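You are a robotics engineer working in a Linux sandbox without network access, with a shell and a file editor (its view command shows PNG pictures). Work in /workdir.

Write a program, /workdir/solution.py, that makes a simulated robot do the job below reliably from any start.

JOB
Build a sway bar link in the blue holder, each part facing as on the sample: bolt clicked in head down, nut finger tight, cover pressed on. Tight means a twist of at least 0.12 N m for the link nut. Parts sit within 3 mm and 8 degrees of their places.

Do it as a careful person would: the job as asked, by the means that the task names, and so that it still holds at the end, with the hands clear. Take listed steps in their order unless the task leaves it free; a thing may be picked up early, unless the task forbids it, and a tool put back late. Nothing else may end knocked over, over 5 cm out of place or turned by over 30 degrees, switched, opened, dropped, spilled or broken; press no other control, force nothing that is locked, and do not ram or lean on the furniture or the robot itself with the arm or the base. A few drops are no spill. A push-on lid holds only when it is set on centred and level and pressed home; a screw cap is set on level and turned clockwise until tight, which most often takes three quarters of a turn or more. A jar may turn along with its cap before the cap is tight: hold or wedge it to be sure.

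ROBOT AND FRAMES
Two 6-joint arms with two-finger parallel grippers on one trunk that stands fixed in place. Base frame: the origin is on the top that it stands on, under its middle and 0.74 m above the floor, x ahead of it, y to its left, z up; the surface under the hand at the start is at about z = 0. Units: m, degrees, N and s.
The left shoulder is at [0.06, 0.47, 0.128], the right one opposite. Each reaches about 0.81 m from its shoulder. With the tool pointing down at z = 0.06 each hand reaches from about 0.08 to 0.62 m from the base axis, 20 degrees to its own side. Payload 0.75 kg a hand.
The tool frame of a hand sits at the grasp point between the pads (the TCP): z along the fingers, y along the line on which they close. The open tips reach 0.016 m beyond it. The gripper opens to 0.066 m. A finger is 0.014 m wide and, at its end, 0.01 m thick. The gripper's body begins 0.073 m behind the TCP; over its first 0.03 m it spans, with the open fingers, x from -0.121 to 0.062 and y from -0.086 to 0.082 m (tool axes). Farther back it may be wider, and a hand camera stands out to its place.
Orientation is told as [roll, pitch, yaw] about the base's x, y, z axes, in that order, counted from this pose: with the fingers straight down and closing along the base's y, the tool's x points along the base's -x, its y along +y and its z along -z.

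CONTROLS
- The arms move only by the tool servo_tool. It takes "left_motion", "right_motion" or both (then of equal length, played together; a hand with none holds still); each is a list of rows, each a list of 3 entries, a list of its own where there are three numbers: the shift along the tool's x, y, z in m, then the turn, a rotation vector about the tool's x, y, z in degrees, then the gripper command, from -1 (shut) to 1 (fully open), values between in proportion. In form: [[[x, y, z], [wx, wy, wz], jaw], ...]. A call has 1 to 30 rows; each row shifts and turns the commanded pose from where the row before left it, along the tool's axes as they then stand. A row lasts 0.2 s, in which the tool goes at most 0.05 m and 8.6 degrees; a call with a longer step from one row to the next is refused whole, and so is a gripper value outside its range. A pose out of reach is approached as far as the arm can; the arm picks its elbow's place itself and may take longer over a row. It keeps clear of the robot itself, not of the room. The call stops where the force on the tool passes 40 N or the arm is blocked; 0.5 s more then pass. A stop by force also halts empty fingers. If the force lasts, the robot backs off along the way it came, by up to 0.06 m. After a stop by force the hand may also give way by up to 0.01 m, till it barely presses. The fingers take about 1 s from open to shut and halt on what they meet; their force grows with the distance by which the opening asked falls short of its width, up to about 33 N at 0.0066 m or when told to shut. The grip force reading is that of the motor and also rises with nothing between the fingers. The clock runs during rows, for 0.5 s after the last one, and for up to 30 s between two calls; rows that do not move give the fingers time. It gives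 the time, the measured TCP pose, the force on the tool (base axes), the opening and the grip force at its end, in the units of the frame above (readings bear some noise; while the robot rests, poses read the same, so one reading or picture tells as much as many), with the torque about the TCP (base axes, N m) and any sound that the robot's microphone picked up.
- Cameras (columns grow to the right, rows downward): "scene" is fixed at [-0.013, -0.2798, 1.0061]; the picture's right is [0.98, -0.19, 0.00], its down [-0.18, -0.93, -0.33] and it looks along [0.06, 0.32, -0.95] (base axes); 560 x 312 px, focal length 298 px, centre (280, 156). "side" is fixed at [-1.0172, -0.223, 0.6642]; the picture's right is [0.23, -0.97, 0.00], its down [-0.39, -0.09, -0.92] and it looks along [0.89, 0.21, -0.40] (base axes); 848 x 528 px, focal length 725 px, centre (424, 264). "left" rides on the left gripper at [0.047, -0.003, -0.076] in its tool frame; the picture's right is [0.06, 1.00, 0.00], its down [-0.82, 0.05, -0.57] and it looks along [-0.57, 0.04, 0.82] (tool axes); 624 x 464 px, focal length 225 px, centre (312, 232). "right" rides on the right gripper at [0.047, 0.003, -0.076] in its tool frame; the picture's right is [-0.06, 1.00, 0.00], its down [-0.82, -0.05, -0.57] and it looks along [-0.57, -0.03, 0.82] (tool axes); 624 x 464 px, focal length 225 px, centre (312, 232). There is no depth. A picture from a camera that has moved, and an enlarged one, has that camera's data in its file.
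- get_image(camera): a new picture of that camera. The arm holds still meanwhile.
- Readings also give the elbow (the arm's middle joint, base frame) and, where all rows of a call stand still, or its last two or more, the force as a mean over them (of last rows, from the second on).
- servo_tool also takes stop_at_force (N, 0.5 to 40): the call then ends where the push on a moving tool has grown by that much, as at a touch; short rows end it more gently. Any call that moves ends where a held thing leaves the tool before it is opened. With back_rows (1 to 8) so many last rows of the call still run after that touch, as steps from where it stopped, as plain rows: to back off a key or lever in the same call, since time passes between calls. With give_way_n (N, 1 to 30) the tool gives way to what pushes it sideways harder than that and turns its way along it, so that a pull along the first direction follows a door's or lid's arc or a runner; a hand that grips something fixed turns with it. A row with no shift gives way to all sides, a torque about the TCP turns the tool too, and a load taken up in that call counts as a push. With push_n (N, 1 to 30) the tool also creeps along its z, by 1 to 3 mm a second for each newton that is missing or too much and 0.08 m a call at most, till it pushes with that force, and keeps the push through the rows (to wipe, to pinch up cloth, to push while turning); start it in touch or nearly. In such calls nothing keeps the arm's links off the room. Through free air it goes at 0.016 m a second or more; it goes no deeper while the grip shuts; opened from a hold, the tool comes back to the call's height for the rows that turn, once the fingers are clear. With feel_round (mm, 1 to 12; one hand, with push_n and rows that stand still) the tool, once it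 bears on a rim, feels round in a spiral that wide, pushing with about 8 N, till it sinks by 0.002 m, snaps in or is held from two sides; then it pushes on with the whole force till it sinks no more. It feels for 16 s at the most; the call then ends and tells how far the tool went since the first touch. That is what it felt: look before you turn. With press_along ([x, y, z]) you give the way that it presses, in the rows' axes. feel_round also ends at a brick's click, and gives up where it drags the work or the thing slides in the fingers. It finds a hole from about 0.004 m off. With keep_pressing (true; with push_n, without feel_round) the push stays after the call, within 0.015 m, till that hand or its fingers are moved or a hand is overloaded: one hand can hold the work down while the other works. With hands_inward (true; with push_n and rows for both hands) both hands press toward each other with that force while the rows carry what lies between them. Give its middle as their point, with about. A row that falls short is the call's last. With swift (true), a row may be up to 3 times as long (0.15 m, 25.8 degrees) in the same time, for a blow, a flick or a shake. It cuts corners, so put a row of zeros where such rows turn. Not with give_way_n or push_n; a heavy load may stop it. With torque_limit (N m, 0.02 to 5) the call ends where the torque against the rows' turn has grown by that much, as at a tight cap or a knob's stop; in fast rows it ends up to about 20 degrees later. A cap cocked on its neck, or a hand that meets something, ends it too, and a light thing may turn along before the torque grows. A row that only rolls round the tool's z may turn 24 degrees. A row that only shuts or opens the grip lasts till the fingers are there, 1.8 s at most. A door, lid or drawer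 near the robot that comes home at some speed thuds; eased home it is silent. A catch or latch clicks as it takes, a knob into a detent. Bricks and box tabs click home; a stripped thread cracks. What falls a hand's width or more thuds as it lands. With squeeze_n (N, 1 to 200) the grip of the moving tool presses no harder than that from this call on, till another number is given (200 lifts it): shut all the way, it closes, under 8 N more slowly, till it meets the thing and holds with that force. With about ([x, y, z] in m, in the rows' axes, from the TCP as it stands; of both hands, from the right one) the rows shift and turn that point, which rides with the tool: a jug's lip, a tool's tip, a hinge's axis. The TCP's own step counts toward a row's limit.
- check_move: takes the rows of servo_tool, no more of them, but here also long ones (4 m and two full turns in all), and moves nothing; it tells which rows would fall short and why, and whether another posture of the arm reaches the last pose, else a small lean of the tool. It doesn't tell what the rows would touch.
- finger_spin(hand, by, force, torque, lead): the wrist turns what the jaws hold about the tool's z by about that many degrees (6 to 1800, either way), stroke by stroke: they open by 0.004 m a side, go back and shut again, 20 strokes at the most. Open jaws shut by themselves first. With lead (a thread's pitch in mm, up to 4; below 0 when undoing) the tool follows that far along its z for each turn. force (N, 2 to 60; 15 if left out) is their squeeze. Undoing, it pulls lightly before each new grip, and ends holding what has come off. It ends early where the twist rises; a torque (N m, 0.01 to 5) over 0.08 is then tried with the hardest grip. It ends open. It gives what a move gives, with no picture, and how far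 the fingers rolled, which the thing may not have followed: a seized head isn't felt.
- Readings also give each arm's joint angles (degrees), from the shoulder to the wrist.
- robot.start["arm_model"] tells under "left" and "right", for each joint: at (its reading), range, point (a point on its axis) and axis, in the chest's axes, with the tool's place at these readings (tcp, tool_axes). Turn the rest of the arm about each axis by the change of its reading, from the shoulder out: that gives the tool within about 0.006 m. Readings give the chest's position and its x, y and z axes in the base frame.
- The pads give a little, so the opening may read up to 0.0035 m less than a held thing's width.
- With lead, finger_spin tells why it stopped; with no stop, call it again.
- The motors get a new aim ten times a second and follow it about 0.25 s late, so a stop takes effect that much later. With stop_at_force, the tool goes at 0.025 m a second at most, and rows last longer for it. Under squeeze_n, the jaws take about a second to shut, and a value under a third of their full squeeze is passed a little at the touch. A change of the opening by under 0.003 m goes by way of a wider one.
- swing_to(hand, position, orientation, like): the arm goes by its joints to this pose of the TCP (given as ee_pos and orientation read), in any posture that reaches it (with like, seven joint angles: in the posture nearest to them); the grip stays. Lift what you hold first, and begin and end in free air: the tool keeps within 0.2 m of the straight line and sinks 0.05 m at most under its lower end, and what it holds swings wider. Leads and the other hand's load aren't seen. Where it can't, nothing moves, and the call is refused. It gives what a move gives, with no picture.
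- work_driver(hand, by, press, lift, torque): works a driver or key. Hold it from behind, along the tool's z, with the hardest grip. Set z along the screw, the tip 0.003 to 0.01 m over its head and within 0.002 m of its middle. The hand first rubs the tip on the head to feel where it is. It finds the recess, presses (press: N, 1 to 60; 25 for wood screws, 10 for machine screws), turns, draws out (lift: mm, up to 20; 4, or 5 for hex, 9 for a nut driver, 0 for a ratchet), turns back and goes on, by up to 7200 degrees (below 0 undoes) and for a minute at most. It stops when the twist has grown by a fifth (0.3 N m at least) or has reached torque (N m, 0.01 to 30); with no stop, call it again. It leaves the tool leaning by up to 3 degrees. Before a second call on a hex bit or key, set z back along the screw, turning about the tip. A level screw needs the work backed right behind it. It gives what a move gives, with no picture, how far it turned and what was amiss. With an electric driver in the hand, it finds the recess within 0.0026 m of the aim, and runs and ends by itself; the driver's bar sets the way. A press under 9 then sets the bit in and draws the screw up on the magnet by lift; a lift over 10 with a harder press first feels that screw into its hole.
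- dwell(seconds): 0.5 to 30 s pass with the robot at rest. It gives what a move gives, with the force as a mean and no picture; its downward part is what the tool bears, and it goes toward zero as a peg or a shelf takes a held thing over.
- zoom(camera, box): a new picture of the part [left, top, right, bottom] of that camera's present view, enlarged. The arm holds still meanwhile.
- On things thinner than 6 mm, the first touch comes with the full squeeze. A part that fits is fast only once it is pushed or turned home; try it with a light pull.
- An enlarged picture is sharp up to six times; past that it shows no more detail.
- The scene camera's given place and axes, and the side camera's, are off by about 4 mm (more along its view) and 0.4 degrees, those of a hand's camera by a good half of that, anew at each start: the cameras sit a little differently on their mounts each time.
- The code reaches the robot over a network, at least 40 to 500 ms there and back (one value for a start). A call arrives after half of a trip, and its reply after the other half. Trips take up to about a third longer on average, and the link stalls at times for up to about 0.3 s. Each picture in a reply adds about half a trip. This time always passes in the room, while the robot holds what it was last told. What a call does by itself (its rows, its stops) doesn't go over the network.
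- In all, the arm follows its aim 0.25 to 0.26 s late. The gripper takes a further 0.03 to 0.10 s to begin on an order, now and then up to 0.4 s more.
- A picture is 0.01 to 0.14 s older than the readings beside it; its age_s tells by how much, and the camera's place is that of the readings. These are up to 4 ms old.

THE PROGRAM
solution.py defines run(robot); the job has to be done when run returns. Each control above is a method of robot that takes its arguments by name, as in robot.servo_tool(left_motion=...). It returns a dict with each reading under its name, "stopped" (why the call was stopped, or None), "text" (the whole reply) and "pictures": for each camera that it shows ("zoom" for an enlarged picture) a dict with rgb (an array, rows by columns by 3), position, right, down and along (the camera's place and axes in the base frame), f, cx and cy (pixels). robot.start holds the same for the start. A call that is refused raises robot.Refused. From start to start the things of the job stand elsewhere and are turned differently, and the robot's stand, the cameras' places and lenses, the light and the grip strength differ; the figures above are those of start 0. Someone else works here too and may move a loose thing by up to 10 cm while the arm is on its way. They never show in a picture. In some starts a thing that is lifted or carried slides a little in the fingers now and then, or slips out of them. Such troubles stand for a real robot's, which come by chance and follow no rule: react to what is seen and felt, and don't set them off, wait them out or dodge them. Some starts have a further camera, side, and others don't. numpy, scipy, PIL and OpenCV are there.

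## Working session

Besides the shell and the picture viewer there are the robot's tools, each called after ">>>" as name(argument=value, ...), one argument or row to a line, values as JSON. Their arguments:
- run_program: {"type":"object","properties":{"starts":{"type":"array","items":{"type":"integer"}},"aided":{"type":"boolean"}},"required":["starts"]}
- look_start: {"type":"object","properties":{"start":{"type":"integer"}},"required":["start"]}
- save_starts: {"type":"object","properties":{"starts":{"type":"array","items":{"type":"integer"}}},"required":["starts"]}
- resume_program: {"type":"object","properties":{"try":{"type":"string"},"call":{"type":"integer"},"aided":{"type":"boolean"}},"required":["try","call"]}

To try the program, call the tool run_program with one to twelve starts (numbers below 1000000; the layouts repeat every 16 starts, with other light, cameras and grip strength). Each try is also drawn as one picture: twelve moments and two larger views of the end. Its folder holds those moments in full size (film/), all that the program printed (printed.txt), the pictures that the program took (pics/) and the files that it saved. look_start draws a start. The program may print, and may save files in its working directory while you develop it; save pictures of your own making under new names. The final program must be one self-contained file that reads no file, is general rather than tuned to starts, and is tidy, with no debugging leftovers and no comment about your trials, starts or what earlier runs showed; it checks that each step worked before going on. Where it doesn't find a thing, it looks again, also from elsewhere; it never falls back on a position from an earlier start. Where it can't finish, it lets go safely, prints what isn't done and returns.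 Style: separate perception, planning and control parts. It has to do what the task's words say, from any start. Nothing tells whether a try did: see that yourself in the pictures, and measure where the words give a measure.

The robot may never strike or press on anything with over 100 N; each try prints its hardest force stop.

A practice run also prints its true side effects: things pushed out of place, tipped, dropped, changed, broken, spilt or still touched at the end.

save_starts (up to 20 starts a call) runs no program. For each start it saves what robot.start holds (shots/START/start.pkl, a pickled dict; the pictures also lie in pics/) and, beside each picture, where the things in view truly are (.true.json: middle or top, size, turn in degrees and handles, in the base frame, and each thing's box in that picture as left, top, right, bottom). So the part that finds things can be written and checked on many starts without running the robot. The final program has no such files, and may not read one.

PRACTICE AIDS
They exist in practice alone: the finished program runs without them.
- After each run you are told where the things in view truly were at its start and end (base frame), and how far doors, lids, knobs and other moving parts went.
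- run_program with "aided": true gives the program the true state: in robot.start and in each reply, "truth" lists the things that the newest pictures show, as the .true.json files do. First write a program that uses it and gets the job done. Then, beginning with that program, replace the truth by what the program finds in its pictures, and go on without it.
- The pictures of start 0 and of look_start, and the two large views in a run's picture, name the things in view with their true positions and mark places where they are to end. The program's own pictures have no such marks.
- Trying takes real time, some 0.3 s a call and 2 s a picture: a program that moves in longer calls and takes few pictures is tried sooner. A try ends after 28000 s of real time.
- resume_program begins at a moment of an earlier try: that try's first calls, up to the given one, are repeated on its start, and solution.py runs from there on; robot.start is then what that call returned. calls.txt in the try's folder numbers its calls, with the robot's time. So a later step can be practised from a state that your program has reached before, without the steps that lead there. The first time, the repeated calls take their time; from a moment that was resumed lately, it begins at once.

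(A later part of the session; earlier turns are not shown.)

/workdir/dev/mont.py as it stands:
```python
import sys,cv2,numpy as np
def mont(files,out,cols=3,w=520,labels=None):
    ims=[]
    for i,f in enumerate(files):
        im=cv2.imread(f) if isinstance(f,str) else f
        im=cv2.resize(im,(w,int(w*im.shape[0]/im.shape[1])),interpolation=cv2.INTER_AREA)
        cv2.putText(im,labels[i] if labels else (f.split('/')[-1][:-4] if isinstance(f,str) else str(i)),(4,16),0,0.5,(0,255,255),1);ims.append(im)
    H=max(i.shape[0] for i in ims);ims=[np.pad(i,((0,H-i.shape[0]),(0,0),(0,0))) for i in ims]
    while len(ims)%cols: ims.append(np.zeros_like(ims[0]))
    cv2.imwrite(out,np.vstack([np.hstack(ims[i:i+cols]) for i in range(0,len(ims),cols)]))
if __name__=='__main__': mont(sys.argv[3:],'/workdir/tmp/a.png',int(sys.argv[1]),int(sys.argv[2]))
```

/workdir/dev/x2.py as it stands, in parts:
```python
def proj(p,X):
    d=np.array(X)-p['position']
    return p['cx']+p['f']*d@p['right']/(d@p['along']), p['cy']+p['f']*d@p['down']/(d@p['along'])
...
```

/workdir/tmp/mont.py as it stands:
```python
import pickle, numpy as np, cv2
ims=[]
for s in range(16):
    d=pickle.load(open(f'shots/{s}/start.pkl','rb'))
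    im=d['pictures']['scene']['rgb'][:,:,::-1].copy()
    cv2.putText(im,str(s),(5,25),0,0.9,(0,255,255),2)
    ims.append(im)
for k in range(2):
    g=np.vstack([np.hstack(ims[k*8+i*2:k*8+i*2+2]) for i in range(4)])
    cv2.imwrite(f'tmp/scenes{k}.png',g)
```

View /workdir/tmp/z0.png

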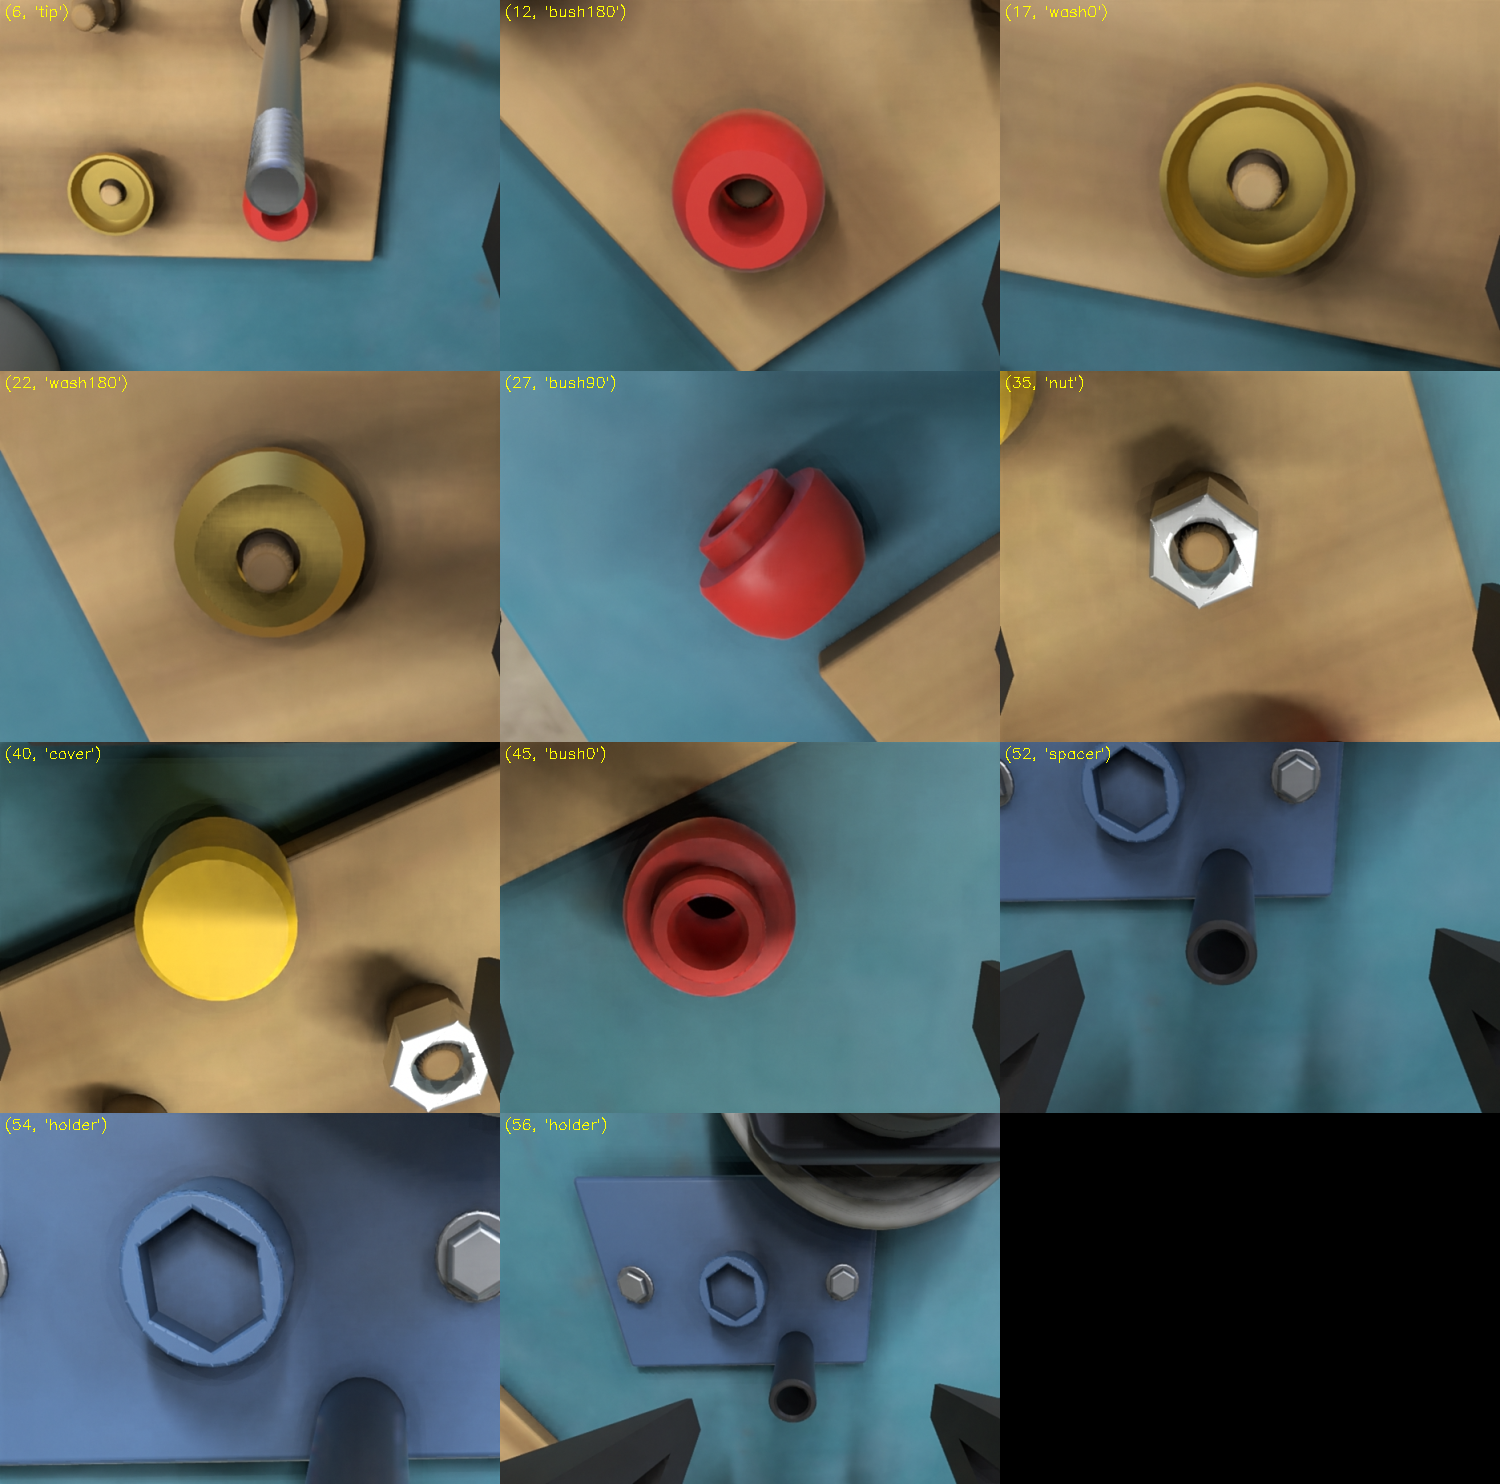

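View /workdir/tmp/z7.png

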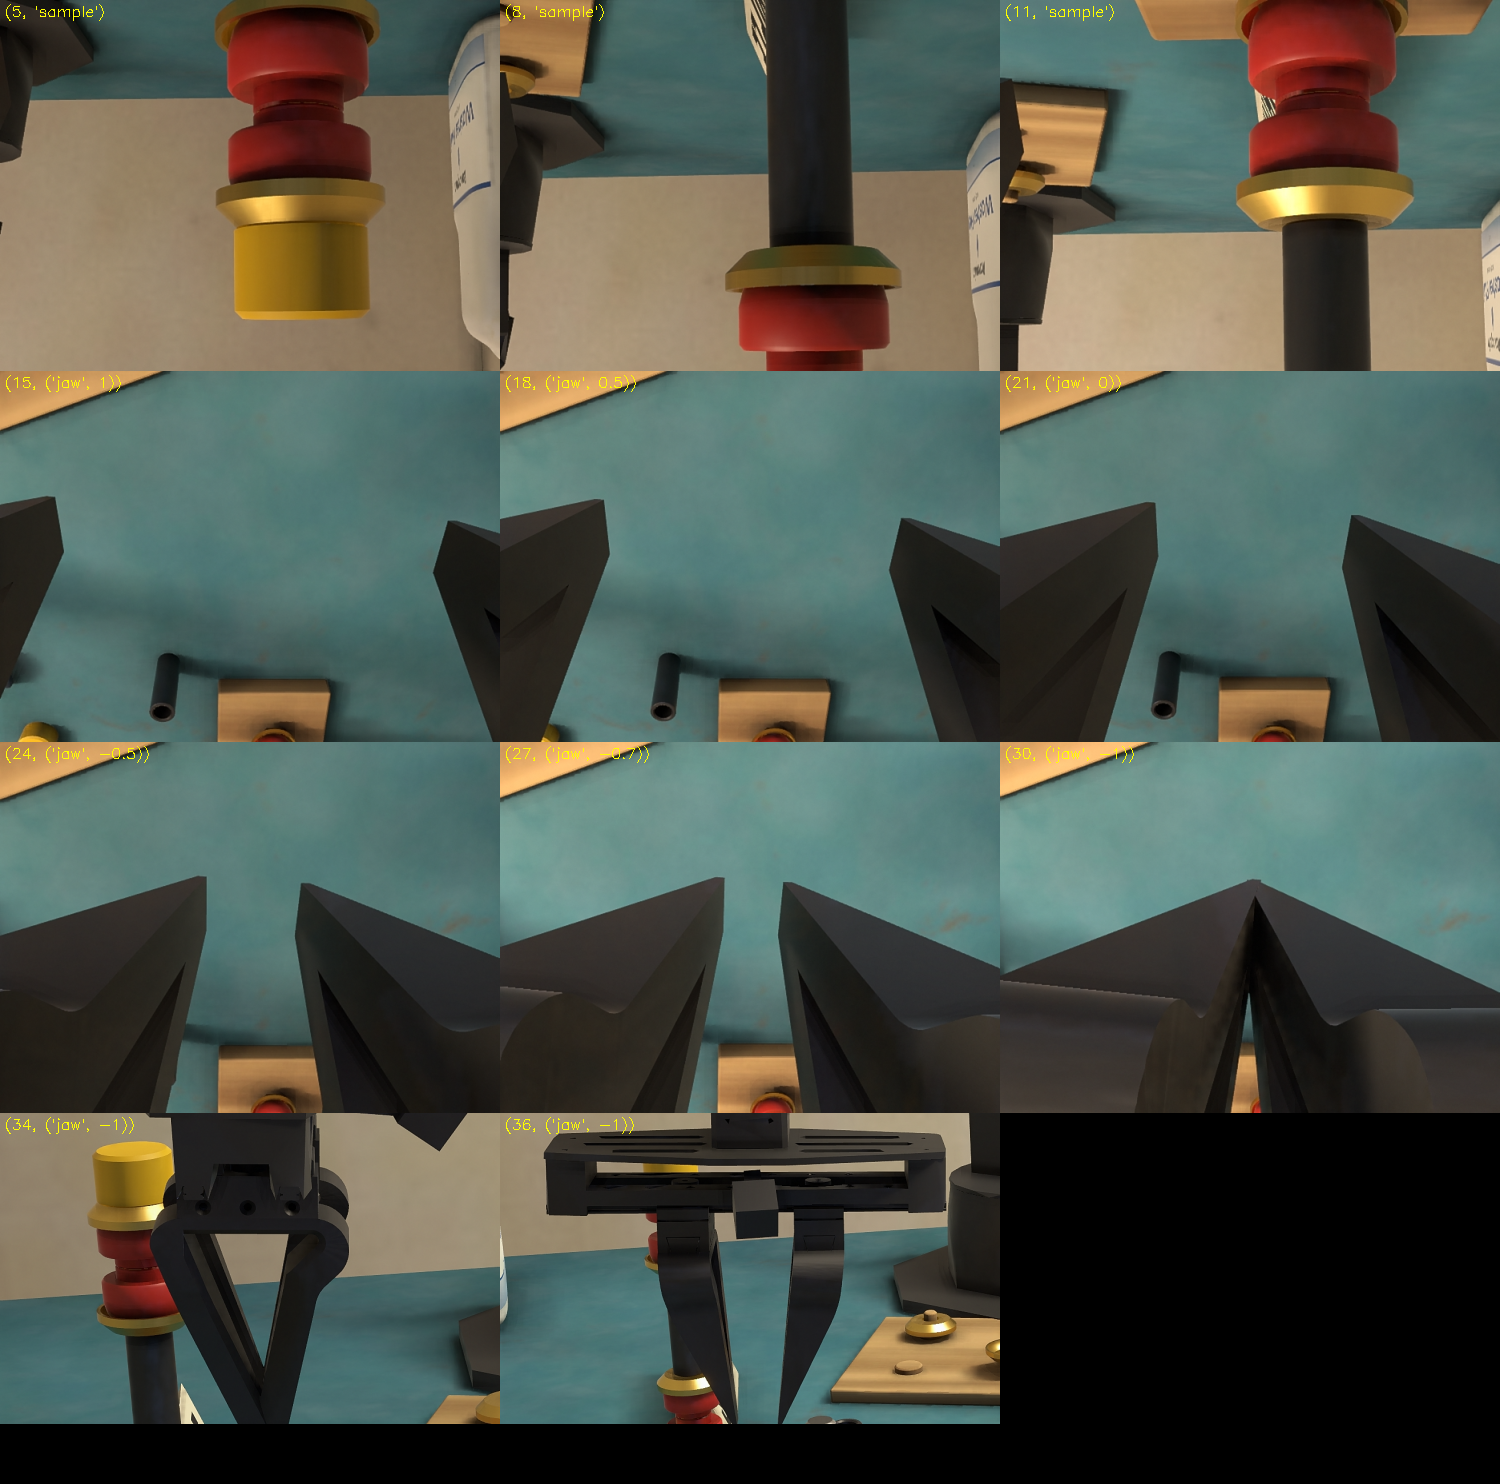

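```bash
mkdir -p /workdir/src && cd /workdir/src && cat > a_geom.py <<'E'
import numpy as np
import cv2
from scipy.spatial.transform import Rotation

MM = 0.001
DEG = np.pi / 180
UP = np.array([0.0, 0.0, 1.0])


# ======================================================================
# Geometry
# ======================================================================

def norm(v):
    return float(np.linalg.norm(v))


def unit(v):
    return np.asarray(v, float) / max(norm(v), 1e-12)


def flat(v):
    return np.array([v[0], v[1], 0.0])


def heading(angle):
    return np.array([np.cos(angle), np.sin(angle), 0.0])


def wrap(angle, period=2 * np.pi):
    return (angle + period / 2) % period - period / 2


def angle_between(a, b):
    return float(np.arccos(np.clip(unit(a) @ unit(b), -1, 1)))


def rot(vector):
    return cv2.Rodrigues(np.asarray(vector, float))[0]


def rotvec(matrix):
    return Rotation.from_matrix(matrix).as_rotvec()


def rot_y(a):
    c, s = np.cos(a), np.sin(a)
    return np.array([[c, 0, s], [0, 1, 0], [-s, 0, c]])


def rot_z(a):
    c, s = np.cos(a), np.sin(a)
    return np.array([[c, -s, 0], [s, c, 0], [0, 0, 1]])


def turn_onto(a, b):
    """The shortest rotation that takes direction a to direction b."""
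    axis = np.cross(a, b)
    if norm(axis) < 1e-9:
        axis = np.cross(a, [1, 0, 0] if abs(unit(a)[0]) < 0.9 else [0, 1, 0])
    return rot(unit(axis) * angle_between(a, b))


class Pose:
    """A rigid transform; a * b chains two, and calling one maps points."""

    def __init__(self, R=None, p=(0, 0, 0)):
        self.R = np.eye(3) if R is None else np.array(R, float)
        self.p = np.array(p, float)

    def __mul__(self, other):
        return Pose(self.R @ other.R, self.R @ other.p + self.p)

    def __call__(self, points):
        return np.asarray(points, float) @ self.R.T + self.p

    @property
    def inv(self):
        return Pose(self.R.T, -self.R.T @ self.p)

    @property
    def axis(self):
        return self.R[:, 2]

    @property
    def yaw(self):
        return float(np.arctan2(self.R[1, 0], self.R[0, 0]))

    def moved(self, shift):
        return Pose(self.R, self.p + shift)

    def nudged(self, step):
        return Pose(rot(step[3:]) @ self.R, self.p + step[:3])

    def minus(self, other):
        """The step with which other.nudged gives this pose."""
        return np.r_[self.p - other.p, rotvec(self.R @ other.R.T)]

    def toward(self, other, share):
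        return self.nudged(share * other.minus(self))


def pose_along(axis, point):
    return Pose(turn_onto(UP, axis), point)
E
cat > b_shapes.py <<'E'


# ======================================================================
# Perception: solid models of the things, and their edges as seen from an eye
# ======================================================================

class Lathe:
    """A solid of revolution about z from a counter-clockwise (r, z) outline in mm."""

    CELL = 0.1 * MM

    def __init__(self, outline, at=(0, 0), crease=24 * DEG):
        self.outline = np.array(outline, float) * MM
        self.at = np.r_[at, 0.0] * MM
        side = np.roll(self.outline, -1, axis=0) - self.outline
        self.length = np.linalg.norm(side, axis=1)
        self.normal = np.c_[side[:, 1], -side[:, 0]] / self.length[:, None]
        self.sharp = (self.normal * np.roll(self.normal, 1, axis=0)).sum(1) < np.cos(crease)
        self.low = self.outline[:, 1].min()
        cells = np.round((self.outline - [0, self.low]) / self.CELL).astype(np.int32) + [0, 4]
        solid = np.zeros(cells.max(0)[::-1] + 5, np.uint8)
        cv2.fillPoly(solid, [cells], 1)
        self.solid = cv2.erode(solid, np.ones((3, 3))).astype(bool)

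    def inside(self, points):
        q = points - self.at
        i = np.clip((q[..., 2] - self.low) / self.CELL + 4.5, 0, self.solid.shape[0] - 1).astype(int)
        j = np.minimum(np.hypot(q[..., 0], q[..., 1]) / self.CELL + 0.5, self.solid.shape[1] - 1).astype(int)
        return self.solid[i, j]

    def edges(self, eye, step):
        eye = eye - self.at
        reach, bearing = np.hypot(eye[0], eye[1]), np.arctan2(eye[1], eye[0])
        points, tangents = [], []
        for k, (r, z) in enumerate(self.outline):
            if r > 0:
                a = bearing + np.linspace(0, 2 * np.pi, max(12, int(2 * np.pi * r / step)), endpoint=False)
                front = [nr * (reach * np.cos(a - bearing) - r) + nz * (eye[2] - z) > 0
                         for nr, nz in (self.normal[k - 1], self.normal[k])]
                a = a[(front[0] | front[1]) if self.sharp[k] else (front[0] != front[1])]
                points.append(np.c_[r * np.cos(a), r * np.sin(a), np.full(len(a), z)])
                tangents.append(np.c_[-np.sin(a), np.cos(a), 0 * a])
            nr, nz = self.normal[k]
            grazing = (nr * r + nz * (z - eye[2])) / (nr * reach) if nr * reach > 1e-9 else 2
            if abs(grazing) < 1:
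                n = max(1, int(self.length[k] / step))
                side = self.outline[(k + 1) % len(self.outline)] - (r, z)
                rz = (r, z) + np.outer((np.arange(n) + 0.5) / n, side)
                for a in (bearing - np.arccos(grazing), bearing + np.arccos(grazing)):
                    points.append(np.outer(rz[:, 0], heading(a)) + np.outer(rz[:, 1], UP))
                    tangents.append(np.tile(unit(side[0] * heading(a) + side[1] * UP), (n, 1)))
        return np.vstack(points) + self.at, np.vstack(tangents)


class Prism:
    """An upright prism over a convex counter-clockwise polygon, in mm."""

    def __init__(self, polygon, low, high, skin=0.12 * MM):
        self.corners = np.array(polygon, float) * MM
        self.low, self.high, self.skin = low * MM, high * MM, skin
        side = np.roll(self.corners, -1, axis=0) - self.corners
        self.normal = np.c_[side[:, 1], -side[:, 0]] / np.linalg.norm(side, axis=1)[:, None]
        self.offset = (self.normal * self.corners).sum(1)
        ring = [(a, b) for a, b in zip(self.corners, np.roll(self.corners, -1, axis=0))]
        self.lines = [(np.r_[a, z], np.r_[b, z]) for a, b in ring for z in (self.low, self.high)]
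        self.lines += [(np.r_[a, self.low], np.r_[a, self.high]) for a in self.corners]

    def inside(self, points):
        z = points[..., 2]
        return ((points[..., :2] @ self.normal.T < self.offset - self.skin).all(-1)
                & (z > self.low + self.skin) & (z < self.high - self.skin))

    def edges(self, eye, step):
        points, tangents = [], []
        for a, b in self.lines:
            n = max(1, int(norm(b - a) / step))
            points.append(a + np.outer((np.arange(n) + 0.5) / n, b - a))
            tangents.append(np.tile(unit(b - a), (n, 1)))
        return np.vstack(points), np.vstack(tangents)


class Shape:
    """Solids, less pockets, in the thing's own frame."""

    MARCH = np.r_[0.3:3:0.3, 3:12:0.9, 12:60:2.0, 60:200:6] * MM

    def __init__(self, solids, pockets=()):
        self.solids, self.pockets = list(solids), list(pockets)
        points = np.vstack([s.edges(np.array([1.0, 0.3, 1.0]), 3 * MM)[0] for s in self.solids])
        self.low, self.high = points.min(0), points.max(0)
        self.size = norm(self.high - self.low)

    def inside(self, points):
        filled = np.any([s.inside(points) for s in self.solids], axis=0)
        for pocket in self.pockets:
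            filled &= ~pocket.inside(points)
        return filled

    def hides(self, points, eye, march=None):
        """Which of the points this shape hides from the eye."""
        march = self.MARCH[self.MARCH < self.size] if march is None else march
        way = eye - points
        way /= np.linalg.norm(way, axis=1)[:, None]
        return self.inside(points[:, None] + march[:, None] * way[:, None]).any(1)

    def edges(self, eye, step):
        found = [s.edges(eye, step) for s in self.solids + self.pockets]
        points, tangents = (np.vstack(x) for x in zip(*found))
        seen = ~self.hides(points, eye)
        return points[seen], tangents[seen]


def hexagon(across_flats, at=(0, 0), turn=30 * DEG):
    return [heading(turn + k * 60 * DEG)[:2] * across_flats / np.sqrt(3) + at for k in range(6)]


def rectangle(width, length):
    return [(x * width / 2, y * length / 2) for x, y in ((1, -1), (1, 1), (-1, 1), (-1, -1))]


def post(radius, low, high, at=(0, 0)):
    return Lathe([(0, low), (radius, low), (radius, high), (0, high)], at)
E
cat > c_fit.py <<'E'


# ======================================================================
# Perception: pictures, and fitting a model's edges to them
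# ======================================================================

class View:
    """A picture with its lens and the pose that its camera is believed to have."""

    def __init__(self, picture):
        self.rgb = np.ascontiguousarray(picture["rgb"])
        self.f = float(picture["f"])
        self.centre = np.array([picture["cx"], picture["cy"]], float)
        self.size = np.array(self.rgb.shape[1::-1])
        axes = np.array([picture["right"], picture["down"], picture["along"]], float).T
        self.told = Pose(Rotation.from_matrix(axes).as_matrix(), picture["position"])
        self.pose = self.told
        self.blind = np.zeros(self.rgb.shape[:2], bool)
        self.tone = np.sqrt(self.rgb.astype(np.float32) + 6)
        self.blurred = {}

    def pixels(self, points):
        q = self.pose.inv(points)
        return self.centre + self.f * q[..., :2] / np.maximum(q[..., 2:], 1e-3)

    def ray(self, pixel):
        pixel = np.asarray(pixel, float)
        return np.concatenate([(pixel - self.centre) / self.f, np.ones_like(pixel[..., :1])], -1) @ self.pose.R.T

    def at_height(self, pixel, z):
        way = self.ray(pixel)
        return self.pose.p + way * (z - self.pose.p[2]) / way[..., 2:]

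    def pixel_size(self, point):
        return max(self.pose.inv(point)[2], 0.02) / self.f

    def shows(self, points, margin=2):
        uv = self.pixels(points)
        ok = (uv > margin).all(-1) & (uv < self.size - margin).all(-1)
        ij = np.clip(uv, 0, self.size - 1).astype(int)
        return ok & ~self.blind[ij[..., 1], ij[..., 0]]

    def sample(self, uv, blur):
        if blur not in self.blurred:
            self.blurred[blur] = cv2.GaussianBlur(self.tone, (0, 0), blur)
        uv = (uv - 0.5).astype(np.float32)
        return cv2.remap(self.blurred[blur], uv[..., 0], uv[..., 1], cv2.INTER_LINEAR,
                         borderMode=cv2.BORDER_REPLICATE)


class Fit:
    """A fitted pose in the base frame, the share of edges that were found, and how firm it is."""

    def __init__(self, pose, score=0.0, information=None, count=0):
        self.pose, self.score, self.count = pose, score, count
        self.information = np.zeros((6, 6)) if information is None else information


def spread(shift, tilt, spin=None, axis=UP):
    """The information matrix of a pose that is known to so many m and radians."""
    information = np.zeros((6, 6))
    information[:3, :3] = np.diag(1 / np.broadcast_to(shift, 3) ** 2)
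    along = np.outer(axis, axis)
    information[3:, 3:] = (np.eye(3) - along) / tilt ** 2 + along / (spin or tilt) ** 2
    return information


def visible_edges(view, shape, pose, hiders=(), spacing=5):
    """Points on the edges that the view shows of a shape, with their pixels and normals there."""
    step = spacing * view.pixel_size(pose((shape.low + shape.high) / 2))
    points, tangents = shape.edges(pose.inv(view.pose.p), min(step, shape.size / 25))
    points, tangents = pose(points), tangents @ pose.R.T
    keep = view.shows(points)
    for hider in hiders:
        keep &= ~hider(points, view.pose.p)
    points, tangents = points[keep], tangents[keep]
    uv = view.pixels(points)
    along = view.pixels(points + 1e-4 * tangents) - uv
    along /= np.maximum(np.linalg.norm(along, axis=1), 1e-9)[:, None]
    return points, uv, np.c_[-along[:, 1], along[:, 0]]


def hidden_by(shape, pose):
    """A test of which points a shape at a pose hides from an eye."""
    def test(points, eye):
        if len(points) == 0:
            return np.zeros(0, bool)
        local, eye = pose.inv(points), pose.inv(eye)
        way = eye - local
        way /= np.linalg.norm(way, axis=1)[:, None]
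        nearest = (((shape.low + shape.high) / 2 - local) * way).sum(1)
        march = nearest[:, None] + np.linspace(-0.5, 0.5, 60) * shape.size
        return (shape.inside(local[:, None] + march[..., None] * way[:, None]) & (march > 0.3 * MM)).any(1)
    return test


def edge_strength(view, uv, normals, reach, stride=1.0):
    """How strongly the picture changes across each edge point, at offsets along its normal."""
    offsets = np.arange(-reach - 1, reach + 2) * stride
    line = uv[:, None] + offsets[:, None] * normals[:, None]
    side = 1.5 * np.c_[normals[:, 1], -normals[:, 0]][:, None]
    blur = 0.7 if stride < 1.5 else 1.5
    middle, left, right = (view.sample(line + k * side, blur) for k in (0, -1, 1))
    profile = (middle + left + right) / 3
    across = np.linalg.norm(profile[:, 2:] - profile[:, :-2], axis=2) / 2
    along = np.linalg.norm(left - right, axis=2)[:, 1:-1] / 3 * stride
    return offsets[1:-1], np.maximum(across - 0.7 * along, 0)


def find_edges(view, uv, normals, scatter):
    """For each edge point the offset of the likeliest edge along its normal, and a weight of 0 to 1."""
    stride = max(1.0, scatter / 5)
    offsets, strength = edge_strength(view, uv, normals, int(2.5 * scatter / stride) + 2, stride)
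    before, here, after = strength[:, :-2], strength[:, 1:-1], strength[:, 2:]
    peak = (here >= before) & (here > after)
    clear = np.maximum(here - 0.5 * np.median(strength, axis=1)[:, None], 0)
    worth = peak * clear / (clear + EDGE_CONTRAST)
    best = (worth * np.exp(-0.5 * (offsets[1:-1] / (1.3 * scatter)) ** 2)).argmax(1)
    rows = np.arange(len(uv))
    a, b, c = before[rows, best], here[rows, best], after[rows, best]
    fine = np.clip(0.5 * (a - c) / np.minimum(a - 2 * b + c, -1e-6), -0.5, 0.5)
    return offsets[1:-1][best] + fine * stride, worth[rows, best]


EDGE_CONTRAST = 0.2


def edge_jacobian(view, points, normals, origin):
    """Pixels by which edge points move along their normals for a step of the pose about origin."""
    q = view.pose.inv(points)
    slope = np.c_[normals, -(normals * q[:, :2]).sum(1) / q[:, 2]] * view.f / q[:, 2:]
    slope = slope @ view.pose.R.T
    return np.c_[slope, np.cross(points - origin, slope)]


def fit_edges(view, shape, pose, prior, scatters=(6, 4, 2.5, 1.5, 1.2), hiders=(), anchor=None):
    """Refine a pose until the shape's edges lie on the picture's; prior ties it to the anchor."""
    anchor = anchor or pose
    information, score, points = np.zeros((6, 6)), 0.0, []
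    for scatter in scatters:
        points, uv, normals = visible_edges(view, shape, pose, hiders)
        if len(points) < 12:
            return Fit(pose)
        found, worth = find_edges(view, uv, normals, scatter)
        jacobian = edge_jacobian(view, points, normals, pose.p)
        drift, step = pose.minus(anchor), np.zeros(6)
        noise = max(0.35, 0.25 * scatter) ** 2 * max(1.0, len(points) / 30)
        for _ in range(6):
            miss = found - jacobian @ step
            weight = worth / (1 + (miss / (0.6 * scatter)) ** 2) ** 2
            information = jacobian.T @ (jacobian * weight[:, None]) / noise
            step = np.linalg.solve(information + prior, jacobian.T @ (weight * found) / noise - prior @ drift)
        pose = pose.nudged(step)
        score = float(np.mean(worth * np.exp(-0.5 * (found - jacobian @ step) ** 2)))
    return Fit(pose, score, information, len(points))


def slide_to_edges(view, shape, pose, reach, hiders=(), keep=3):
    """The best places for a shape when it is slid across the picture by up to reach (m)."""
    points, uv, normals = visible_edges(view, shape, pose, hiders, spacing=7)
    if len(points) < 12:
        return [pose]
    middle = points.mean(0)
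    scale = view.pixel_size(middle)
    shrink = float(np.clip(shape.size / scale / 130, 1, 4))
    small = cv2.resize(view.tone, None, fx=1 / shrink, fy=1 / shrink, interpolation=cv2.INTER_AREA)
    small = cv2.GaussianBlur(small, (0, 0), 0.7)
    gx, gy = (cv2.Sobel(small, cv2.CV_32F, *d) / 8 for d in ((1, 0), (0, 1)))
    span = int(reach / scale / shrink) + 1
    total = np.zeros((2 * span + 1, 2 * span + 1), np.float32)
    sector = np.round(np.arctan2(normals[:, 1], normals[:, 0]) / (np.pi / 8)).astype(int) % 8
    for k in np.unique(sector):
        c, s = np.cos(k * np.pi / 8), np.sin(k * np.pi / 8)
        across = np.linalg.norm(gx * c + gy * s, axis=2) - np.linalg.norm(gy * c - gx * s, axis=2)
        across = np.maximum(across, 0)
        layer = cv2.GaussianBlur(across / (across + 1.5 * EDGE_CONTRAST), (0, 0), 1.0)
        layer = np.pad(layer.astype(np.float32), span + 1)
        for u, v in (uv[sector == k] / shrink).astype(int) + 1:
            total += layer[v:v + 2 * span + 1, u:u + 2 * span + 1]
    peaks = np.argwhere(total == cv2.dilate(total, np.ones((5, 5))))
    peaks = peaks[np.argsort(-total[peaks[:, 0], peaks[:, 1]])][:keep]
    return [pose.moved(view.pose.R[:, :2] @ (peak[::-1] - span) * shrink * scale) for peak in peaks]


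def locate(view, shape, pose, prior, reach, hiders=(), keep=3):
    """Search within reach of a pose and return the best fit."""
    fits = [fit_edges(view, shape, start, prior, hiders=hiders)
            for start in slide_to_edges(view, shape, pose, reach, hiders, keep)]
    return max(fits, key=lambda fit: fit.score * np.sqrt(fit.count))
E
cd ../dev; cat > vl.py <<'E'
import pickle,glob,sys,json,time
exec(''.join(open('/workdir/src/'+f).read() for f in ['a_geom.py','b_shapes.py','c_fit.py']))
from mont import mont
np.set_printoptions(precision=2,suppress=True,linewidth=200)
_L={}
def log(run):
    if run not in _L: _L[run]={e['n']:e for e in pickle.load(open(f'/workdir/runs/{run}/log.pkl','rb'))}
    return _L[run]
def view(run,n):
    c=dict(list(log(run)[n]['r']['cams'].values())[0]);c['rgb']=cv2.imread(f'/workdir/runs/{run}/im_{n:04d}.png')[:,:,::-1]
    return View(c)
def draw(v,items,k=2,crop=True,hiders=()):
    im=cv2.resize(v.rgb[:,:,::-1],None,fx=k,fy=k,interpolation=cv2.INTER_CUBIC);U=[]
    for sh,po in items:
        P,uv,n=visible_edges(v,sh,po,hiders);U.append(uv)
        for u in uv: cv2.circle(im,tuple(int(round((x*k-0.5)*16)) for x in u),14,(0,255,0),-1,cv2.LINE_AA,4)
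    if crop and len(np.vstack(U)):
        U=np.vstack(U)*k;c=(U.min(0)+U.max(0))/2;r=max((U.max(0)-U.min(0)).max()*0.58,30)
        im=cv2.getRectSubPix(im,(int(2*r),int(2*r)),tuple(map(float,c)))
    return im
def shapefit(make,x0,obs,free,prior=None,sc=(5,3,2,1.5,1.2,1.2)):
    """obs: list of [view,pose]; make(dict)->Shape"""
    x=dict(x0)
    for s in sc:
        sh=make(x);Js=[];n=len(free);rows=[]
        for i,o in enumerate(obs):
            v,po=o[:2];P,uv,nr=visible_edges(v,sh,po,spacing=3);f,w=find_edges(v,uv,nr,s)
            J=np.zeros((len(P),n+6*len(obs)));J[:,n+6*i:n+6*i+6]=edge_jacobian(v,P,nr,po.p)
            for j,k in enumerate(free):
                y=dict(x);y[k]+=0.02;P2,uv2,n2=visible_edges(v,make(y),po,spacing=3)
                from scipy.spatial import cKDTree
                d,ix=cKDTree(np.c_[P2,n2*0.002]).query(np.c_[P,nr*0.002])
                dd=((uv2[ix]-uv)*(nr+n2[ix])/2).sum(1)/0.02;dd[d>0.0006]=0;dd[np.abs(dd)>2*v.f/v.pose.inv(po.p)[2]*MM]=0;J[:,j]=dd
            rows.append((J,f,w))
        J,f,w=(np.concatenate(z) for z in zip(*rows));st=np.zeros(J.shape[1])
        pr=np.diag(np.r_[np.ones(n)*3,np.tile([1e3,1e3,1e3,100,100,100],len(obs))])
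        for _ in range(8):
            W=w/(1+((f-J@st)/(0.6*s))**2)**2;H=J.T@(J*W[:,None])+pr;st=np.linalg.solve(H,J.T@(W*f))
        for j,k in enumerate(free): x[k]+=st[j]
        for i,o in enumerate(obs): o[1]=o[1].nudged(st[n+6*i:n+6*i+6])
    sd=np.sqrt(np.diag(np.linalg.inv(H)))[:n]
    print({k:(round(float(x[k]),2),round(float(s),2)) for k,s in zip(free,sd)},'score',np.mean(w*np.exp(-0.5*(f-J@st)**2)))
    return x
E
cat > g1.py <<'E'
from vl import *
R='005_start0';FL=rot([np.pi,0,0])
def washer(x): return Shape([Lathe([(x['h'],-3.5),(x['b'],-3.5),(16,x['zr']),(16,x['H']),(x['ri'],x['H']),(x['rf'],x['zf']),(x['h'],x['zf'])])])
def bush(x): return Shape([Lathe([(x['h'],-10.25),(x['e'],-10.25),(x['m'],-10.25+x['L']*.25),(13.5,-10.25+x['L']*.5),(x['m'],-10.25+x['L']*.75),(x['e'],-10.25+x['L']),(x['n'],-10.25+x['L']),(x['n'],x['H']),(x['h'],x['H'])],crease=35*DEG)])
def cover(x): return Shape([Lathe([(10.5,-8.5),(12.5,-8.5),(12.5,x['zc']),(x['rt'],x['H']),(0,x['H']),(0,6),(10.5,6)])])
def spacer(x): return Shape([Lathe([(x['h'],-27.5),(7.5,-27.5),(7.5,x['H']),(x['h'],x['H'])])])
def nut(x): return Shape([Prism(hexagon(17),-4,x['H'])],[Prism([heading(a)[:2]*x['h'] for a in np.arange(24)*15*DEG],-4.5,x['H'],skin=-0.1*MM)])
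ims=[]
def go(make,x,L,free):
    obs=[]
    for n,X,Rm in L:
        v=view(R,n);t=time.time()
        fs=[locate(v,make(x),Pose(r,X),spread(0.01,4*DEG,20*DEG),0.02) for r in (Rm if isinstance(Rm,list) else [Rm])];f=max(fs,key=lambda f:f.score);obs.append([v,f.pose]);print(n,f.score,(f.pose.p-X)*1000,f.pose.axis,time.time()-t)
    x=shapefit(make,x,obs,free)
    for v,po in obs: ims.append(draw(v,[(make(x),po)],3));print('   ',po.p*1000,po.axis*57.3)
go(washer,dict(h=5.3,b=12.3,zr=1,H=3.5,ri=14.5,rf=11.7,zf=-1.3),[(17,[0.058,0.124,0.023],np.eye(3)),(22,[-0.023,0.167,0.018],FL)],['h','b','zr','H','ri','rf','zf'])
go(bush,dict(h=5.8,e=10.5,m=12.7,L=16,n=8.3,H=10.25),[(12,[0.12,0.143,0.029],FL),(45,[0.056,-0.181,0.01],np.eye(3)),(27,[-0.071,0.221,0.014],[turn_onto(UP,heading(a*DEG)) for a in range(0,360,15)])],['h','e','m','L','n','H'])
go(cover,dict(zc=7.3,rt=11.3,H=8.5),[(40,[0.074,-0.344,0.018],np.eye(3))],['zc','rt','H'])
go(spacer,dict(h=5.3,H=27.5),[(52,[0.097,-0.028,0.036],np.eye(3))],['h'])
go(nut,dict(h=5.3,H=4),[(35,[0.034,-0.319,0.023],rot_z(-66*DEG))],['h','H'])
mont(ims,'../tmp/a.png',3,500)
E
python3 g1.py
```

```text
17 0.3657148362879625 [1.5  1.23 0.72] [0.03 0.02 1.  ] 0.1758406162261963
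22 0.5305490389306458 [3.06 1.92 4.32] [ 0.05 -0.01 -1.  ] 0.15578770637512207
{'h': (5.26, 0.02), 'b': (12.1, 0.02), 'zr': (0.4, 0.07), 'H': (3.07, 0.1), 'ri': (14.72, 0.02), 'rf': (12.11, 0.02), 'zf': (-3.48, 0.08)} score 0.5445283018596611
    [ 59.6  124.94  23.05] [-0.09  4.42 57.13]
    [-19.92 168.91  21.68] [  2.93  -0.66 -57.22]
12 0.4139272419575716 [-1.5   0.04  4.32] [-0.03  0.04 -1.  ] 0.1541738510131836
45 0.32044573286179584 [ 6.85 -5.19  2.08] [0.02 0.01 1.  ] 0.1519765853881836
27 0.3696398623976755 [ 4.53 -0.77  0.02] [-0.29  0.96 -0.02] 3.9695565700531006
{'h': (6.31, 0.02), 'e': (10.13, 0.02), 'm': (12.53, 0.02), 'L': (15.36, 0.05), 'n': (8.54, 0.02), 'H': (9.55, 0.05)} score 0.47702440602328844
    [118.71 142.97  34.73] [  3.02   0.7  -57.22]
    [  62.68 -186.38   13.1 ] [ 0.33  3.73 57.18]
    [-65.89 222.07  18.31] [-17.13  54.62  -2.61]
40 0.5667977913917146 [ 5.05 -5.35  4.07] [-0.    0.02  1.  ] 0.2023165225982666
{'zc': (6.35, 0.15), 'rt': (11.05, 0.01), 'H': (7.74, 0.17)} score 0.7318535311952176
    [  79.01 -349.54   23.41] [ 0.22  1.89 57.27]
52 0.4962724527955959 [ 3.93 -7.56  3.74] [-0.02  0.04  1.  ] 0.128448486328125
{'h': (5.03, 0.03)} score 0.56211165847879
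    [100.93 -35.58  39.75] [-1.27  2.24 57.24]
35 0.4307675947397704 [ 7.85 -3.35  0.52] [0.   0.03 1.  ] 0.2930605411529541
{'h': (5.38, 0.02), 'H': (4.02, 0.18)} score 0.4410200855684895
    [  41.86 -322.33   23.45] [-0.11  1.94 57.27]
```

View /workdir/tmp/a.png

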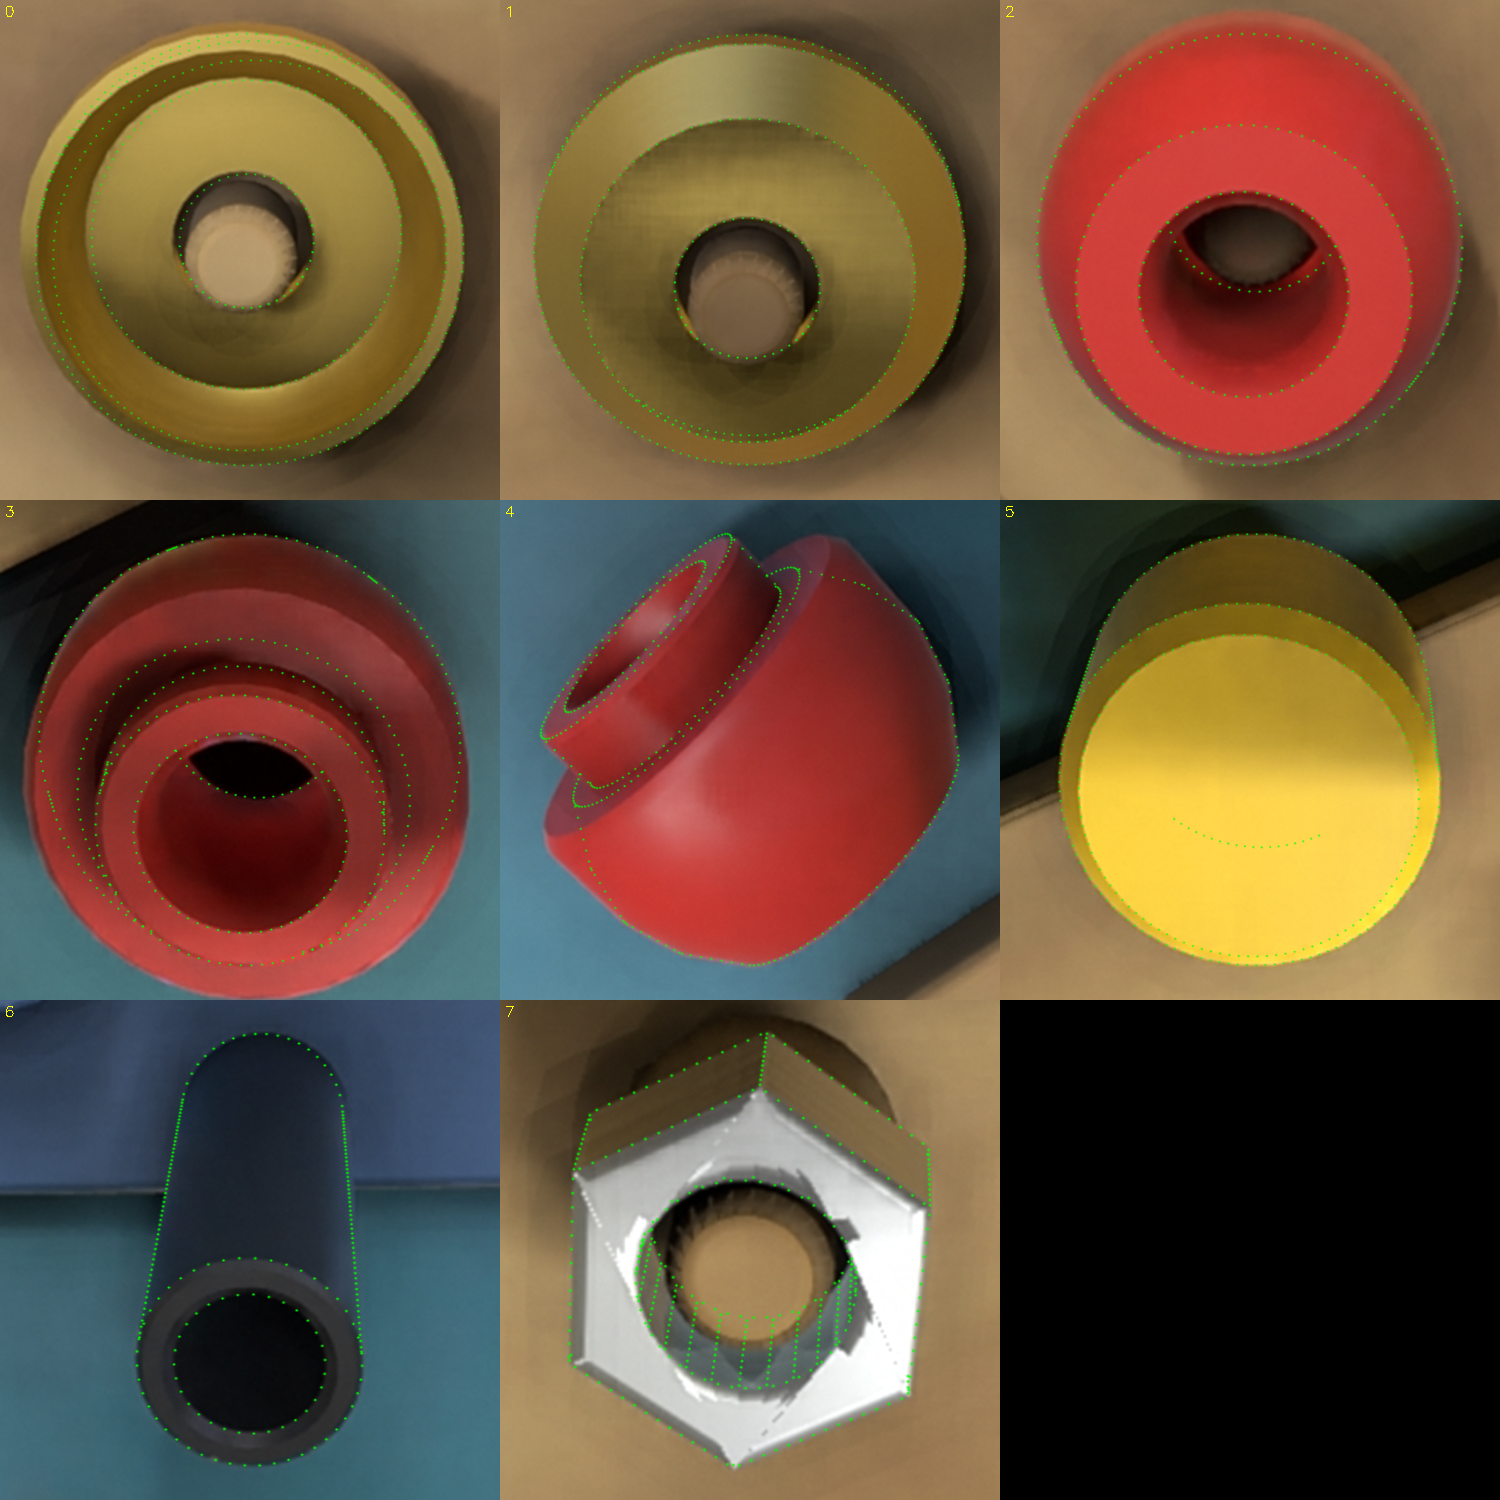

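```bash
cd /workdir/dev; sed -i 's/MARCH = np.r_\[.*/MARCH = np.r_[0.3:3:0.3, 3:30:0.7, 30:60:2.0, 60:200:6] * MM/' ../src/b_shapes.py; cat > g2.py <<'E'
from vl import *
R='005_start0';FL=rot([np.pi,0,0])
def washer(x): return Shape([Lathe([(x['h'],-3.5),(x['b'],-3.5),(16,x['zr']),(16,x['H']),(x['ri'],x['H']),(x['rf'],x['zf']),(x['h'],x['zf'])])])
def bush(x): return Shape([Lathe([(x['h'],-10.25),(x['e'],-10.25),(x['m0'],-8),(x['m1'],-5.5),(x['m2'],-3),(13.5,x['zm']),(x['m3'],2.5),(x['s'],x['L']),(x['n'],x['L']),(x['n'],x['H']),(x['h'],x['H'])],crease=35*DEG)])
ims=[]
def go(make,x,L,free,sc=(5,3,2,1.5,1.2,1.2)):
    obs=[]
    for R,n,X,Rm in L:
        v=view(R,n);t=time.time()
        fs=[locate(v,make(x),Pose(r,X),spread(0.01,4*DEG,20*DEG),0.012) for r in (Rm if isinstance(Rm,list) else [Rm])];f=max(fs,key=lambda f:f.score);obs.append([v,f.pose]);print(n,f.score,(f.pose.p-X)*1000,f.pose.axis,time.time()-t)
    x=shapefit(make,x,obs,free,sc=sc)
    for v,po in obs: ims.append(draw(v,[(make(x),po)],3));print('   ',po.p*1000,po.axis*57.3)
S='005_start7'
go(washer,dict(h=5.3,b=12.1,zr=1,H=3.5,ri=14.7,rf=11.7,zf=-1.5),[(R,17,[0.0596,0.125,0.023],rot([-0.04,0.03,0])),(R,22,[-0.02,0.169,0.021],FL),(S,8,[0.29,-0.14,0.127],np.eye(3)),(S,11,[0.29,-0.14,0.067],FL)],['h','b','zr','H','ri','rf','zf'])
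go(bush,dict(h=6.2,e=10.2,m0=11.8,m1=12.9,m2=13.4,zm=-0.5,m3=13.2,s=12.4,L=5.7,n=8.5,H=10.25),[(R,12,[0.1187,0.143,0.033],FL),(R,45,[0.062,-0.186,0.012],np.eye(3)),(R,27,[-0.066,0.222,0.016],[turn_onto(UP,[-0.29,0.96,-0.02])])],['h','e','m0','m1','m2','m3','s','L','n','H'],sc=(8,6,5,3,2,1.5,1.2,1.2))
mont(ims,'../tmp/a.png',4,400)
E
python3 g2.py
```

```text
17 0.4013591786448722 [-0.04 -0.05 -0.18] [0.01 0.07 1.  ] 0.13448715209960938
22 0.6087102097393832 [ 0.06 -0.12  0.97] [ 0.05 -0.03 -1.  ] 0.11545801162719727
8 0.48169809187958323 [11.34  9.87  4.74] [ 0.05 -0.04  1.  ] 0.14504790306091309
11 0.3820587446078093 [12.89  2.44  1.32] [-0.07 -0.02 -1.  ] 0.1326284408569336
{'h': (5.27, 0.01), 'b': (12.1, 0.01), 'zr': (0.42, 0.02), 'H': (3.35, 0.03), 'ri': (14.72, 0.02), 'rf': (12.12, 0.02), 'zf': (-3.46, 0.03)} score 0.5275480553000363
    [ 59.61 124.9   22.72] [-0.13  5.06 57.08]
    [-19.92 168.88  21.64] [  2.91  -0.72 -57.22]
    [ 301.82 -129.91  131.88] [ 3.13 -2.13 57.17]
    [ 303.14 -122.91   70.57] [ -2.58  -1.29 -57.23]
12 0.5640938708881182 [ 0.33 -0.24  0.94] [ 0.06  0.01 -1.  ] 0.1389172077178955
45 0.4616547636552959 [ 0.46 -1.05  3.94] [-0.02 -0.02  1.  ] 0.14357280731201172
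27 0.47073463945252053 [-0.32 -1.54 -1.14] [-0.29  0.96 -0.03] 0.1824502944946289
{'h': (6.07, 0.02), 'e': (10.16, 0.03), 'm0': (11.63, 0.06), 'm1': (12.98, 0.03), 'm2': (13.41, 0.03), 'm3': (13.52, 0.04), 's': (12.66, 0.03), 'L': (5.12, 0.05), 'n': (8.59, 0.02), 'H': (9.47, 0.05)} score 0.5796086180509069
    [118.6  143.12  34.73] [  2.32   1.65 -57.23]
    [  62.53 -186.81   15.42] [-1.07  0.51 57.29]
    [-65.88 222.28  18.58] [-16.97  54.7   -1.93]
```

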